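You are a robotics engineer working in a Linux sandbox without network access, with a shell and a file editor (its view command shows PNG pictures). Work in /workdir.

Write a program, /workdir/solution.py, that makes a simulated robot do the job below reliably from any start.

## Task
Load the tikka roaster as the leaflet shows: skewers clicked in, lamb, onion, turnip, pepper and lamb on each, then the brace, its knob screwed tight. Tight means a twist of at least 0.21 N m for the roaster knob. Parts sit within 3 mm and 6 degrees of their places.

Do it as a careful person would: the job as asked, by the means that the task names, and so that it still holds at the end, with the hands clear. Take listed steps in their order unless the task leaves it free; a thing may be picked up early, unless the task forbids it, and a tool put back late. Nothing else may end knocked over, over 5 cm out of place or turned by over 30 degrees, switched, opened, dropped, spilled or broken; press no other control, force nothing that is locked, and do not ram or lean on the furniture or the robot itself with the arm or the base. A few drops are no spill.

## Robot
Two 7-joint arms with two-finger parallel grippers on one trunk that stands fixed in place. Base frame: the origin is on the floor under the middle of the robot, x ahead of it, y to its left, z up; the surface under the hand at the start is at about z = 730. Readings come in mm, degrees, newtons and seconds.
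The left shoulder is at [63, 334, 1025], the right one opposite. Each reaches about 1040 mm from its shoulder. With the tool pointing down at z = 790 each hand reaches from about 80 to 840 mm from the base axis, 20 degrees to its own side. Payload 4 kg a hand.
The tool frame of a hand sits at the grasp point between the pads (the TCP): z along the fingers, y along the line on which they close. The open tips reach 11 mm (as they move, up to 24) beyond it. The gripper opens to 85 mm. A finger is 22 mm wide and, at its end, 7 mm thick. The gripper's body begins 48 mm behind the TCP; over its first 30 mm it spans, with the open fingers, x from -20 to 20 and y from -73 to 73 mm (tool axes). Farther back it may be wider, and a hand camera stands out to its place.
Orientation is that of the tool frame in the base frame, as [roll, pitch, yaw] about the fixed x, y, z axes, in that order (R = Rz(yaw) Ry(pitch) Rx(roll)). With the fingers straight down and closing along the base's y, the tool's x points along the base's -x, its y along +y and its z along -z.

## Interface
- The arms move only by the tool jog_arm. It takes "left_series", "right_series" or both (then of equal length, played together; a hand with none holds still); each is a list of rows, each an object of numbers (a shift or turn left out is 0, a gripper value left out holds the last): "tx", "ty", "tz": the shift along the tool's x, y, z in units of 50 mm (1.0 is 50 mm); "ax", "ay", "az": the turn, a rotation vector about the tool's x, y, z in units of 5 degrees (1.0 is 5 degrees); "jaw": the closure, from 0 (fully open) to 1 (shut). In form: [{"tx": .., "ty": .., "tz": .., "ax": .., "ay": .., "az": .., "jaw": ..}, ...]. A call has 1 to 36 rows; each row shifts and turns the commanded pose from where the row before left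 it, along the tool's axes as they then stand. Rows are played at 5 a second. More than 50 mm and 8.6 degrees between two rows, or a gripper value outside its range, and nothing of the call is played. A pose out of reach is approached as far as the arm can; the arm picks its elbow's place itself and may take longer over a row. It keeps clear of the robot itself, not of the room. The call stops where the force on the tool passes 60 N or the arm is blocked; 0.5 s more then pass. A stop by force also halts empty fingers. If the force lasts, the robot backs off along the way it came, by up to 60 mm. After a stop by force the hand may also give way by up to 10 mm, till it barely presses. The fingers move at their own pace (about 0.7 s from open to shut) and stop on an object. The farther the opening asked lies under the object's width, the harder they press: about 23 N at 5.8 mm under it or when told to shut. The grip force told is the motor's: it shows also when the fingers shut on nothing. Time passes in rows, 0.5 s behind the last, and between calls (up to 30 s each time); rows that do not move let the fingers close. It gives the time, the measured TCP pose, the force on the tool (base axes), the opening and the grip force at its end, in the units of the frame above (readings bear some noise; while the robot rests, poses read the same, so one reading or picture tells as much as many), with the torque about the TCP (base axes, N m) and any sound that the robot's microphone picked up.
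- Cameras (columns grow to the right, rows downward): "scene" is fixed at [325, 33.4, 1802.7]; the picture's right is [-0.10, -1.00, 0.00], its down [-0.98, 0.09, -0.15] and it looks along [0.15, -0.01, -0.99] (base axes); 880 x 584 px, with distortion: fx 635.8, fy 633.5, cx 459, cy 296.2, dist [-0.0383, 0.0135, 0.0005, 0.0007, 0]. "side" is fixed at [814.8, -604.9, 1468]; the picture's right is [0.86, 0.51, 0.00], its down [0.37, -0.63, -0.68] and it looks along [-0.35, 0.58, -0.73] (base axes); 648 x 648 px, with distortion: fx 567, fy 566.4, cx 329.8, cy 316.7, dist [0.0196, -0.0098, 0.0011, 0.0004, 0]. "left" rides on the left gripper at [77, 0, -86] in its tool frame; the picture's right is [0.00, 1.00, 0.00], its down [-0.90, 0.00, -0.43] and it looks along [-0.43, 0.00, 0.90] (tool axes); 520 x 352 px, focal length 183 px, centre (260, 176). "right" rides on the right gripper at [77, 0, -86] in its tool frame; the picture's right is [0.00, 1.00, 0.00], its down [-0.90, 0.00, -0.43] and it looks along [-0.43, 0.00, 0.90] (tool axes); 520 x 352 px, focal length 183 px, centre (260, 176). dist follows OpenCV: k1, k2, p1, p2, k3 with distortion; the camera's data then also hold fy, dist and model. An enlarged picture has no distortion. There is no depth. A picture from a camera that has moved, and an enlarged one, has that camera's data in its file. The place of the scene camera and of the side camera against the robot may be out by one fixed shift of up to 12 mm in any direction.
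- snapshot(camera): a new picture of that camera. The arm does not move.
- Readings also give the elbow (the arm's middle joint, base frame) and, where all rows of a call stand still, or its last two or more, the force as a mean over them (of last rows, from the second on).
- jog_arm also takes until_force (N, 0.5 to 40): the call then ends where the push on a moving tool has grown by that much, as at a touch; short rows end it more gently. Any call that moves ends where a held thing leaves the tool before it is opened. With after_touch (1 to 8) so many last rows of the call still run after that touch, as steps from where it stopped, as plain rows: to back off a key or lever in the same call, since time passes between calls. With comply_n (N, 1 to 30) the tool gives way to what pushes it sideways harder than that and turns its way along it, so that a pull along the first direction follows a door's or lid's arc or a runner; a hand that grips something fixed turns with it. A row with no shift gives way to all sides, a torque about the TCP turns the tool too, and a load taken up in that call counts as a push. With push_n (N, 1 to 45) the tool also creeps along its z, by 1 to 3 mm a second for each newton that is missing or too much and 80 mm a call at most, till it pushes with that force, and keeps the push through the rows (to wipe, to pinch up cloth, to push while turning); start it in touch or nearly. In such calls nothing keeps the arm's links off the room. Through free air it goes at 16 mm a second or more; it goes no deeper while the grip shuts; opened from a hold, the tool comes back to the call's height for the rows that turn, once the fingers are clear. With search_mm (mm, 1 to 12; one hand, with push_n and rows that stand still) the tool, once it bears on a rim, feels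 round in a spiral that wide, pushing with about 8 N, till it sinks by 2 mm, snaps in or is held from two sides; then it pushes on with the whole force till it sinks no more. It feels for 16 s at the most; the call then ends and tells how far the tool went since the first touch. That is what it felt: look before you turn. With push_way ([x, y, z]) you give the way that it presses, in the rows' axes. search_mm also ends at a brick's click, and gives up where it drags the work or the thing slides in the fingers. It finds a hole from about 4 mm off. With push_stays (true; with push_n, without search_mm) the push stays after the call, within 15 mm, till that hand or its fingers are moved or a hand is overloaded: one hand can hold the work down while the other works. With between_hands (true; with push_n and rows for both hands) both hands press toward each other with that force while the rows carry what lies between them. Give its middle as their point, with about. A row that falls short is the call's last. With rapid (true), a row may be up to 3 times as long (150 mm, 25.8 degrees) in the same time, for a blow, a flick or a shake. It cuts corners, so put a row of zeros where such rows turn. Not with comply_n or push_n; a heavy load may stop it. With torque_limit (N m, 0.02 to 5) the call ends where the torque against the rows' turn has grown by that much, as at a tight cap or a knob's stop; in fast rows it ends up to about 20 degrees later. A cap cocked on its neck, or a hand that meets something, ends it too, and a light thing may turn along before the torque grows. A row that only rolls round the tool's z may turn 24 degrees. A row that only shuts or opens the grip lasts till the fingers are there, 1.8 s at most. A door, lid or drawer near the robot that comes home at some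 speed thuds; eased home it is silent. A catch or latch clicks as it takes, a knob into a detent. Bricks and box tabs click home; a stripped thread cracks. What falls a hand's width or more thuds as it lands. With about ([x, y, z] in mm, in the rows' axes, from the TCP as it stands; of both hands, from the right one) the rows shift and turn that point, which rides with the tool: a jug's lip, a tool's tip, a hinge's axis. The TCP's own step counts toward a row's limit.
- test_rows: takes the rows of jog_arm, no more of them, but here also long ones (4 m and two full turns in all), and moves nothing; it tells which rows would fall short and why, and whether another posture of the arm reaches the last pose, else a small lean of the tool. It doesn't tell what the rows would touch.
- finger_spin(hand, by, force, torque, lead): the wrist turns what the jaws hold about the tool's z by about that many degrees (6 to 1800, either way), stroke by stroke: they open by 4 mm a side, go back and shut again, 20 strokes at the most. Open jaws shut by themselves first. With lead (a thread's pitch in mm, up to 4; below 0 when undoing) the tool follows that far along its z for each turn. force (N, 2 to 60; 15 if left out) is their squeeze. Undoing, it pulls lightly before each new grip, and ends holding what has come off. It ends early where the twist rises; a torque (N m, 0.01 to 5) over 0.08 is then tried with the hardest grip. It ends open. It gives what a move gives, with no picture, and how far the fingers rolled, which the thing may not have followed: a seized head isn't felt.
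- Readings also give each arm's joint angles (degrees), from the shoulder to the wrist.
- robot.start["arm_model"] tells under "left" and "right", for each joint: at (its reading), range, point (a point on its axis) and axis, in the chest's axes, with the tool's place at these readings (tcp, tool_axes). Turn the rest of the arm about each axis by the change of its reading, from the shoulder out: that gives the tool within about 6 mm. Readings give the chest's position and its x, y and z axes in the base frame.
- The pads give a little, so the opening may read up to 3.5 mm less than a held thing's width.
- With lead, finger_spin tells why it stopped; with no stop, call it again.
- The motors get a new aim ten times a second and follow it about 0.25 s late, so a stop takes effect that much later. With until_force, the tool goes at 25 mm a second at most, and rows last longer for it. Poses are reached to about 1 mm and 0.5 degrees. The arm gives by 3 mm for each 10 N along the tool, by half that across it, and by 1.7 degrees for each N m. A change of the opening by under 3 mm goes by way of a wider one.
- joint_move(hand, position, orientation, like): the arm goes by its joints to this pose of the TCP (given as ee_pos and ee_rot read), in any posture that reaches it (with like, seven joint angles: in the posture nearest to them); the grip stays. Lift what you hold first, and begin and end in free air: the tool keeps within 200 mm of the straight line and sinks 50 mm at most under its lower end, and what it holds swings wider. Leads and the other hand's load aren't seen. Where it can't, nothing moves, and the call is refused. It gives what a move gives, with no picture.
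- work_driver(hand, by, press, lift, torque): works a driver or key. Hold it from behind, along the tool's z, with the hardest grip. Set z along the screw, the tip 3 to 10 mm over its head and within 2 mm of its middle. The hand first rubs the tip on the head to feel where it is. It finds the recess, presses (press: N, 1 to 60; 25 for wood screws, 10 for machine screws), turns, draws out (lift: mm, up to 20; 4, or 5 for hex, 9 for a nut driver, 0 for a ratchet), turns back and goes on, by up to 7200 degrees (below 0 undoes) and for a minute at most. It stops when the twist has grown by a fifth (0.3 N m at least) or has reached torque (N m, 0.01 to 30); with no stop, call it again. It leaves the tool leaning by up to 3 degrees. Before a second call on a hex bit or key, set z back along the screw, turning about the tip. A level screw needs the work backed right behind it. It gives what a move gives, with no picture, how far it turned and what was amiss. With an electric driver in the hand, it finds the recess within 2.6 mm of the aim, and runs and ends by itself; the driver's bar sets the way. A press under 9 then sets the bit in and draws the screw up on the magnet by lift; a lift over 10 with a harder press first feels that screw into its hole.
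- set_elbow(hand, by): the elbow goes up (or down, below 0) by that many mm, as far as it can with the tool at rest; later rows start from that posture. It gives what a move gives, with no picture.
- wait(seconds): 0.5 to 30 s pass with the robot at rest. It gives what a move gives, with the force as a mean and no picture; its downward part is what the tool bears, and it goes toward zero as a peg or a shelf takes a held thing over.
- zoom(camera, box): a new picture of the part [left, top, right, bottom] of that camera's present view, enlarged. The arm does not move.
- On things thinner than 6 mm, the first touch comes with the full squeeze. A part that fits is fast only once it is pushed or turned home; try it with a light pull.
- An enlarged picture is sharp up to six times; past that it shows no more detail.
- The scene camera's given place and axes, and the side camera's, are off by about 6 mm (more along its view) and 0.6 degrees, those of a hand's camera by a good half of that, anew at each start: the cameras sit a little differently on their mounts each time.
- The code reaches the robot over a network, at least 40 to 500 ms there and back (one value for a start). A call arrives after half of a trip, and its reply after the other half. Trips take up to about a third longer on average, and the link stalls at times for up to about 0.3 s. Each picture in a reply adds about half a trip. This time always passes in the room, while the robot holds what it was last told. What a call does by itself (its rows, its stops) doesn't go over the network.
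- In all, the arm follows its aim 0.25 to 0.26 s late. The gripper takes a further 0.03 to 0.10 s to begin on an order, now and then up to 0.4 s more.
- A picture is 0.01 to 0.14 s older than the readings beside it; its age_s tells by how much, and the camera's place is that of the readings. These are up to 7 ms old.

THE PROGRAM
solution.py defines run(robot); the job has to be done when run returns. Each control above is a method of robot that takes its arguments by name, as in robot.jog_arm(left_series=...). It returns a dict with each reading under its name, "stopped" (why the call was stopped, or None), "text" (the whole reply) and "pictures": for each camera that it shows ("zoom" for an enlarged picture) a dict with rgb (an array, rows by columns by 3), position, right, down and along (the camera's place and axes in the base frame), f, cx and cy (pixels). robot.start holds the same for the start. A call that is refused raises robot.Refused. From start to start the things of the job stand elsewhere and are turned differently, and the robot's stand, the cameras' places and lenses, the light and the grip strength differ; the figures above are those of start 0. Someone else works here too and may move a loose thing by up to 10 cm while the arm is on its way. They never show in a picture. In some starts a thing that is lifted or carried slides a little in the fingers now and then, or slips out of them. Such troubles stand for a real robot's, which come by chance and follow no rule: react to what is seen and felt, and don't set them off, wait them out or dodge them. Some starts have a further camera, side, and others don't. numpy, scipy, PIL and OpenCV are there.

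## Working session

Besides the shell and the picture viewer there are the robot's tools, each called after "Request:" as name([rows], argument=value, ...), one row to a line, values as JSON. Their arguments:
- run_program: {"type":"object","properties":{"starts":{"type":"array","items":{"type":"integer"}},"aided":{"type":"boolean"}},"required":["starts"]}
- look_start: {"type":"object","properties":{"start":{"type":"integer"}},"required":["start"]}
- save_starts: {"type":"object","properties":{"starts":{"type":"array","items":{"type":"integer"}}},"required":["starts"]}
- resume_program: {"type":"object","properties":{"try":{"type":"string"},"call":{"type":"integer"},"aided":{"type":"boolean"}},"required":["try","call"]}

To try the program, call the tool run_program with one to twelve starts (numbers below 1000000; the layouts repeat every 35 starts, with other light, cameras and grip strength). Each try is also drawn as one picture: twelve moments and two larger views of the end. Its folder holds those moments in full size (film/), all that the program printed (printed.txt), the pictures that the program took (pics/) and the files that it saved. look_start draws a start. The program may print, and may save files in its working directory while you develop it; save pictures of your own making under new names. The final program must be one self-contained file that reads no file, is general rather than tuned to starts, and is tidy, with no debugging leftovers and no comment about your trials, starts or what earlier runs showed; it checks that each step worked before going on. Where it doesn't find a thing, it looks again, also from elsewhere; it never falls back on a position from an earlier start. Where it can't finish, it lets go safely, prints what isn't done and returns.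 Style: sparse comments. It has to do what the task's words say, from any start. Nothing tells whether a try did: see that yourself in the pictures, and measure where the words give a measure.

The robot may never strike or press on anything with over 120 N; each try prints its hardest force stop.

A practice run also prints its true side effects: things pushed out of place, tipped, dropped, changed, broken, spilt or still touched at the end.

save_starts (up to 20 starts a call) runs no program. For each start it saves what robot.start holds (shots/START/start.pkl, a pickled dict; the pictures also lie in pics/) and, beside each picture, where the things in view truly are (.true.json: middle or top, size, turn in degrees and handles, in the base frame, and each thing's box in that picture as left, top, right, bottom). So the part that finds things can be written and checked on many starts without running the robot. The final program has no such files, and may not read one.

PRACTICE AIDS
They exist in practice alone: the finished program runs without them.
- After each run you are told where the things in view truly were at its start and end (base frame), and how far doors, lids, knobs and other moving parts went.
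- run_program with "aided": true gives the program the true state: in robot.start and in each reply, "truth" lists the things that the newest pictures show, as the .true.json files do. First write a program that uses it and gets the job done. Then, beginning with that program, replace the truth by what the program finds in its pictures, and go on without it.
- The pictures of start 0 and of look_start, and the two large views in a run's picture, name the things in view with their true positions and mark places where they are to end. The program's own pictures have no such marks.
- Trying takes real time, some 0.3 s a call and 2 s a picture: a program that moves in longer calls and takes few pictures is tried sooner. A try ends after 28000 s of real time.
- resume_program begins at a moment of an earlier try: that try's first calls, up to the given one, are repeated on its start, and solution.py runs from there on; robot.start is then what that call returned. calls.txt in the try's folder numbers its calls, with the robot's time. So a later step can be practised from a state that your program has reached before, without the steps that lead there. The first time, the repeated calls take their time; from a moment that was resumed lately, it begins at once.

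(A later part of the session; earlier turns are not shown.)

```bash
cd /workdir && wc -l src/*.py && cat src/a_core.py src/b_shot.py
```

```text
   118 src/a_core.py
   288 src/b_shot.py
    85 src/c_things.py
   469 src/d_parts.py
   258 src/e_scene.py
   157 src/f_arm.py
   221 src/g_plan.py
   493 src/h_job.py
   155 src/x_dev.py
  2244 total
from itertools import product

import cv2
import numpy as np
from scipy.optimize import least_squares
from scipy.spatial import cKDTree
from scipy.spatial.transform import Rotation

UP = np.array([0.0, 0.0, 1.0])
TABLE, BOARD = 730.0, 739.0
norm, inverse = np.linalg.norm, np.linalg.inv


class Setback(Exception):
    """A step went wrong and may be tried again."""


def unit(v):
    return v / (norm(v, axis=-1, keepdims=True) + 1e-12)


def spin(axis, degrees):
    """Rotation matrices about a coordinate axis (0, 1 or 2)."""
    a = np.radians(degrees)
    i, j = (axis + 1) % 3, (axis + 2) % 3
    R = np.zeros(np.shape(a) + (3, 3))
    R[..., axis, axis] = 1
    R[..., i, i] = R[..., j, j] = np.cos(a)
    R[..., j, i] = np.sin(a)
    R[..., i, j] = -np.sin(a)
    return R


def rotation(vector):
    return Rotation.from_rotvec(vector, degrees=True).as_matrix()


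def frame(p=(0, 0, 0), R=np.eye(3)):
    T = np.zeros(np.broadcast_shapes(np.shape(p)[:-1], np.shape(R)[:-2]) + (4, 4))
    T[..., :3, :3], T[..., :3, 3], T[..., 3, 3] = R, p, 1
    return T


def shifted(T, shift):
    return frame(T[..., :3, 3] + shift, T[..., :3, :3])


def apply(T, P):
    return P @ np.swapaxes(T[..., :3, :3], -1, -2) + T[..., None, :3, 3]


def rigid(model, points):
    """The poses that carry the model's points closest to each set of points."""
    middle = points.mean(-2)
    u, _, v = np.linalg.svd(np.swapaxes(points - middle[..., None, :], -1, -2) @ (model - model.mean(0)))
    u[..., 2] *= np.linalg.det(u @ v)[..., None]
    return frame(middle, u @ v) @ frame(-model.mean(0))


def down(heading, tilt):
    """Tool pointing down, camera toward heading, then tilted so that it points that way."""
    return spin(2, heading) @ spin(0, 180) @ spin(1, tilt)


def bearing(v):
    return np.degrees(np.arctan2(v[..., 1], v[..., 0]))


def lean(T):
    return np.degrees(np.arccos(np.clip(T[..., 2, 2], -1, 1)))


def zyz(R):
    return bearing(R[..., 2]), lean(R), 180 - bearing(R[..., 2, :])


def over(value, limit):
    return np.maximum(value - limit, 0)


class Kinematics:
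    UPPER, FORE, HAND = 420.8, 314.4, 309.5
    SWIVELS = np.arange(-60, 61, 10.0)

    def __init__(self, side, chest):
        self.side = side
        self.shoulder = np.array(chest) + [60, 330 * side, 0]
        self.signs = np.array([-side, 1, side, 1, side, 1, side])

    def forward(self, q):
        a = np.moveaxis(q * self.signs, -1, 0)
        upper = spin(2, a[0]) @ spin(1, a[1]) @ spin(2, a[2])
        fore = upper @ spin(1, a[3])
        R = fore @ spin(2, a[4]) @ spin(1, a[5]) @ spin(2, a[6] + 180)
        elbow = self.shoulder + self.UPPER * upper[..., 2]
        wrist = elbow + self.FORE * fore[..., 2]
        return elbow, wrist, frame(wrist + self.HAND * R[..., 2], R)

    def postures(self, T):
        """Joint angles for each elbow swivel and both wrist folds: (..., postures, 7)."""
        w = T[..., None, :3, 3] - self.HAND * T[..., None, :3, 2] - self.shoulder
        d, a, b = norm(w, axis=-1), self.UPPER, self.FORE
        bend = np.degrees(np.arccos(np.clip((d * d - a * a - b * b) / (2 * a * b), -1, 1)))
        lift = np.degrees(np.arccos(np.clip((d * d + a * a - b * b) / (2 * a * d), -1, 1)))
        aim = spin(2, bearing(w)) @ spin(1, np.degrees(np.arccos(w[..., 2] / d)))
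        upper = aim @ spin(2, self.SWIVELS) @ spin(1, -lift)
        wrist = np.swapaxes(upper @ spin(1, bend), -1, -2) @ T[..., None, :3, :3] @ spin(2, 180)
        q = np.stack(np.broadcast_arrays(*zyz(upper), bend, *zyz(wrist)), -1)
        folded = q * [1, 1, 1, 1, 1, -1, 1] + [0, 0, 0, 0, 180, 0, 180]
        return (np.concatenate([q, folded], -2) * self.signs + 180) % 360 - 180

    def strain(self, q):
        """About 0 for an easy posture, over 1 near a joint limit or a singularity."""
        a = np.abs(np.moveaxis(q, -1, 0))
        terms = [over(a[4], 135) / 28, over(a[6], 140) / 24, over(55, a[3]) / 30, over(a[3], 128) / 8,
                 over(20, a[3]) / 4, over(32, a[5]) / 18, over(a[5], 95) / 15 + over(a[5], 110) / 2,
                 over(22, a[1]) / 14, a[2] / 200]
        return sum(t * t for t in terms)


MOUNT = frame([76.8, 0, -86.5], spin(2, 90) @ spin(0, -25.5))
FOCAL, PICTURE = 183.2, np.array([520, 352])


def fingertip(opening):
    """How far the fingertips reach beyond the TCP."""
    return np.interp(opening, [0, 18, 35, 56, 70, 85], [23.5, 23.5, 23, 19.5, 16, 11])


def hand_boxes(opening):
    """The hand as boxes in the tool frame: (box, low or high corner, xyz)."""
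    y, tip = opening / 2, fingertip(opening)
    finger = [[(-11, y, tip - 14), (11, y + 8, tip)], [(-11, y, tip - 38), (11, y + 14, tip - 14)],
              [(-14, y - 6, tip - 52), (14, y + 30, tip - 38)], [(-20, y - 14, tip - 68), (20, y + 38, tip - 52)],
              [(-20, 0, -95), (20, 73, min(-48, tip - 68))]]
    body = [[(-38, -45, -400), (38, 45, -85)], [(-56, -20, -120), (-20, 20, -78)], [(62, -16, -122), (100, 16, -78)],
            [(20, -10, -135), (70, 10, -104)], [(0, -50, -166), (78, 50, -136)]]
    return np.sort(np.concatenate([finger, np.array(finger) * [1, -1, 1], body]), axis=1)


def box_corners(boxes):
    return np.where(CORNERS > 0, boxes[:, 1:], boxes[:, :1])


def grid(centre, reach, step):
    """Level points round a centre: (x, y, xyz)."""
    x, y = (np.arange(-r, r + step / 2, step) for r in np.broadcast_to(reach, 2))
    return centre + np.stack(np.broadcast_arrays(x[:, None], y, 0), -1)


def sample(image, uv):
    at = np.nan_to_num(uv, nan=-9).reshape(-1, 2).astype(np.float32) - 0.5
    n = len(at)
    at = np.resize(at, (n // 1024 + 1, 1024, 2))
    values = cv2.remap(image, at, None, cv2.INTER_LINEAR, borderValue=(np.nan,) * 4)
    return values.reshape((-1,) + image.shape[2:])[:n].reshape(uv.shape[:-1] + image.shape[2:])


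def hues(log):
    """Red, yellow, green and light of log colours."""
    red, yellow = log[..., 0] - log[..., 1], log[..., 1] - log[..., 2]
    return red, yellow, yellow - 1.2 * red, log.mean(-1)


class Shot:
    """A hand camera's picture as white-balanced log colours; what the hand hides is NaN."""

    def __init__(self, picture, camera, tool, opening):
        self.camera, self.tool, self.rgb = camera, tool, picture["rgb"]
        self.f, self.centre = picture["f"], np.array([picture["cx"], picture["cy"]])
        self.log = cv2.GaussianBlur(np.log(self.rgb.astype(np.float32) + 10), (0, 0), 0.8)
        margin = 0.8 if camera.calibrated else 6
        fingers = box_corners(hand_boxes(opening)[:10] + [[-margin], [margin]])
        self.hide(apply(tool, np.maximum(fingers, [-99, -99, -75])))
        if camera.white is not None:
            self.balance()

    def balance(self):
        """Takes out the camera's white and then the light's local tint, as the bare counter shows it."""
        self.log -= self.camera.white
        cells = np.maximum(PICTURE * (self.eye[2] - TABLE) / self.f / 6, 4).astype(int)
        small, tint = cv2.resize(self.log, cells, interpolation=cv2.INTER_AREA), 0
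        for limit in (0.12, 0.06):
            red, _, green, light = hues(small - tint)
            plain = (np.abs(green) < limit) & (np.abs(red) < limit + 0.04) & (light > -1.1)
            channels = np.where(plain, np.moveaxis(small, -1, 0) - light, np.nan)
            tint = np.stack([mean_over(channel, disc(13), 0.12) for channel in channels], -1)
        self.log -= cv2.resize(tint, PICTURE)

    def hide(self, bodies):
        """Blanks out convex bodies, each given by its corners."""
        hidden = np.zeros(self.log.shape[:2], np.uint8)
        for body in bodies:
            corners = self.project(body)
            corners = corners[np.isfinite(corners[:, 0])]
            if len(corners):
                cv2.fillConvexPoly(hidden, cv2.convexHull(corners.astype(np.int32)), 1)
        self.log[hidden > 0] = np.nan

    @property
    def pose(self):
        return self.tool @ self.camera.mount

    @property
    def eye(self):
        return self.pose[:3, 3]

    def project(self, P):
        pose = self.pose
        q = (P - pose[:3, 3]) @ pose[:3, :3]
        return q[..., :2] / np.where(q[..., 2:] > 1, q[..., 2:], np.nan) * self.f + self.centre

    def rays(self, uv):
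        xy = (uv - self.centre) / self.f
        return unit(np.concatenate([xy, np.ones_like(xy[..., :1])], -1)) @ self.pose[:3, :3].T

    def on_level(self, uv, z):
        ray = self.rays(uv)
        return self.eye + ray * (z - self.eye[2]) / ray[..., 2:]

    def scale(self, P):
        """Pixels to the millimetre at P."""
        return self.f / ((P - self.eye) @ self.pose[:3, 2])

    def colours(self, P):
        return sample(self.log, self.project(P))

    def across(self, P, tangents):
        """Where outline points appear, and the picture's direction across the outline there."""
        uv = self.project(P)
        along = unit(self.project(P + 0.1 * tangents) - uv)
        return uv, np.stack([-along[..., 1], along[..., 0]], -1)

    def step(self, uv, normal, polarity, width=0.8):
        """Edge strength: the rise in brightness (polarity 1 or -1) or any change of colour (0)."""
        change = sample(self.log, uv + width * normal) - sample(self.log, uv - width * normal)
        return np.where(polarity == 0, norm(change, axis=-1) / 1.7, polarity * change.mean(-1))


class Camera:
    def __init__(self):
        self.mount, self.calibrated, self.white = MOUNT, False, None

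    def balance(self, shots, bare_points):
        """Takes the usual colour at these points for white."""
        self.white = np.nanmedian([shot.colours(bare_points) for shot in shots[::3]], (0, 1, 2)).astype(np.float32)
        for shot in shots:
            shot.balance()


def outline(points, tangents, polarity=0):
    """Rows of point, tangent and edge polarity."""
    points, tangents = np.broadcast_arrays(points, tangents)
    return np.concatenate([points, tangents, np.full(points.shape[:-1] + (1,), polarity)], -1).reshape(-1, 7)


def circle(centre, radius, count, polarity=0, R=np.eye(3)):
    turns = R @ spin(2, np.arange(count) * 360 / count)
    return outline(centre + radius * turns[..., 0], turns[..., 1], polarity)


def line(a, b, count, polarity=0):
    a, b = np.array(a, float), np.array(b, float)
    return outline(a + np.linspace(0, 1, count)[:, None] * (b - a), unit(b - a), polarity)


def polygon(corners, spacing):
    sides = zip(corners, np.roll(corners, -1, 0))
    return np.vstack([line(a, b, int(norm(b - a) / spacing) + 2)[1:-1] for a, b in sides])


def placed(T, model):
    return np.c_[apply(T, model[:, :3]), model[:, 3:6] @ T[:3, :3].T, model[:, 6]]


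def flanks(a, b, radii, count, eye):
    """The two edges that a rod or a cone from a to b shows to the eye."""
    side = unit(np.cross(b - a, a - eye))
    return np.vstack([line(a + k * radii[0] * side, b + k * radii[-1] * side, count) for k in (1, -1)])


def silhouette(model, thickness, eye):
    """A plate's outline as the eye sees it: the lower edge where its side faces the eye."""
    facing = np.cross(eye - model[:, :3], model[:, 3:6])[:, 2] > 0
    return model - np.outer(facing, [0, 0, thickness, 0, 0, 0, 0])


def turned(cylinders, eye):
    """The silhouette of cylinders (radius, bottom, top) round z; its other points are NaN."""
    model = []
    for radius, bottom, top in cylinders:
        model += [circle(z * UP, radius, int(2.4 * radius)) for z in (bottom, top)]
        model.append(flanks((bottom + 1.5) * UP, (top - 1.5) * UP, [radius], int(np.sqrt(1.5 * (top - bottom))), eye))
    model, (radius, bottom, top) = np.vstack(model), np.transpose(cylinders)
    sight = model[:, None, :3] + np.linspace(-24, 24, 24)[:, None] * unit(eye - model[:, None, :3])
    inside = (norm(sight[..., :2], axis=-1)[..., None] < radius - 0.1) & (sight[..., 2:] > bottom) & (sight[..., 2:] < top)
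    model[inside.any((1, 2))] = np.nan
    return model


def edge_score(shots, model, poses, slack=1.0):
    """How well an outline, set at each of the poses, lies on edges of the pictures."""
    total = count = 0
    for shot in shots:
        P, tangents = apply(poses, model[:, :3]), model[:, 3:6] @ np.swapaxes(poses[..., :3, :3], -1, -2)
        uv, normal = shot.across(P, tangents)
        strength = shot.step(uv, normal, model[:, 6], np.maximum(slack * shot.scale(P), 0.8)[..., None])
        total = total + np.nansum(np.tanh(strength / 0.15), -1)
        count = count + np.isfinite(strength).sum(-1)
    return total / np.maximum(count, 0.5 * len(model))


def find_edges(shot, model, reach):
    """For each outline point the strongest edge within reach (mm) across it; NaN where there is none."""
    uv, normal = shot.across(model[:, :3], model[:, 3:6])
    scale = shot.scale(model[:, :3])[:, None]
    offsets = np.linspace(-1, 1, 25) * np.maximum(reach * scale, 1.5)
    strength = shot.step(uv[:, None] + offsets[..., None] * normal[:, None], normal[:, None], model[:, 6:])
    seen = np.isfinite(strength).all(1)
    strength, i = np.nan_to_num(strength), np.arange(len(uv))
    peak = strength.argmax(1)
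    j = np.clip(peak, 1, 23)
    before, top, after = strength[i, j - 1], strength[i, j], strength[i, j + 1]
    offset = offsets[i, j] + (offsets[:, 1] - offsets[:, 0]) * (before - after) / (2 * (before - 2 * top + after) - 1e-6)
    offset[~seen | (peak != j) | (top < 0.03)] = np.nan
    return uv + offset[:, None] * normal, normal / scale, seen


def fit_outline(shots, model, x, spread, reaches):
    """Moves the parameters x of model(x, shot) onto the pictures' edges; spread is how far each may be off.
    Returns them with the share of the visible outline that lies on an edge."""
    start = x = np.array(x, float)
    spread = np.array(spread, float)
    for reach in reaches:
        edges = [find_edges(shot, model(x, shot), reach) for shot in shots]

        def misses(x):
            found = []
            for shot, (uv, normal, _) in zip(shots, edges):
                points = model(x, shot)[:, :3]
                found.append(((shot.project(points) - uv) * normal).sum(1))
            return np.concatenate(found)

        miss = misses(x)
        slopes = np.stack([(misses(x + step) - miss) / 1e-3 for step in np.diag(spread) * 1e-3], 1)
        usable = np.isfinite(slopes).all(1)
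        miss, slopes, change = miss[usable], slopes[usable], np.zeros(len(x))
        for width in reach * np.array([1, 0.7, 0.5, 0.35, 0.25, 0.25]):
            weights = 1 / (1 + ((miss + slopes @ change) / width) ** 2) ** 2 / (0.3 + width) ** 2
            change = -np.linalg.solve(slopes.T * weights @ slopes + np.eye(len(x)),
                                      slopes.T * weights @ miss + (x - start) / spread)
        x = x + change * spread
    seen = sum(e[2].sum() for e in edges)
    return x, np.sum(np.abs(misses(x)) < reaches[-1] / 2) / max(seen, 0.25 * len(usable))


def flat_edges(shot, points):
    """The edges seen at a grid of level points, as doubled directions of length 0 to 1."""
    view = np.stack([cv2.GaussianBlur(c, (3, 3), 0.6) for c in np.moveaxis(shot.colours(points), -1, 0)], -1)
    gx, gy = np.gradient(view, axis=(0, 1))
    edges = ((gx + 1j * gy) ** 2).sum(-1)
    return edges / (np.abs(edges) + 1e-3)


def spread_over(values, kernel):
    return cv2.filter2D(np.nan_to_num(values).astype(np.float32), -1, kernel.astype(np.float32),
                        borderType=cv2.BORDER_CONSTANT)


def mean_over(values, kernel, least=0.4):
    return spread_over(values, kernel) / np.maximum(spread_over(np.isfinite(values), kernel), least)


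def disc(outer, inner=0.0):
    r = norm(grid(np.zeros(3), int(outer) + 1, 1), axis=-1)
    kernel = (r <= outer) & (r >= inner)
    return kernel / kernel.sum()


def peaks(score, points, floor, apart):
    """The best places of a score over a grid of points, best first."""
    found, score = [], score.copy()
    while score.max() > floor and len(found) < 20:
        at = np.unravel_index(score.argmax(), score.shape)
        found.append((points[at], score[at]))
        score[norm((points - points[at])[..., :2], axis=-1) < apart] = floor
    return found


def match_flat(shots, model, points, turns, bonus=0):
    """Searches a grid of level points for a flat outline; returns poses with their scores (0 to 1), best first."""
    step = points[1, 0, 0] - points[0, 0, 0]
    edges = np.array([flat_edges(shot, points) for shot in shots])
    edges = np.nansum(edges, 0) / np.maximum(np.isfinite(edges).sum(0), 1)
    best, heading = np.full(edges.shape, -2.0), np.zeros(edges.shape)
    for turn in turns:
        m = placed(frame(R=spin(2, turn)), model)
        cells = np.round(m[:, :2] / step).astype(int)
        half = np.abs(cells).max(0)
        kernel = np.zeros(2 * half + 1, complex)
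        np.add.at(kernel, tuple((cells + half).T), -(m[:, 3] + 1j * m[:, 4]) ** 2 / len(m))
        score = spread_over(edges.real, kernel.real) + spread_over(edges.imag, kernel.imag) + bonus
        heading[score > best] = turn
        best = np.maximum(best, score)
    return [(frame(at[:3], spin(2, at[3])), score) for at, score in peaks(best, np.dstack([points, heading]), -2, 60)]
```

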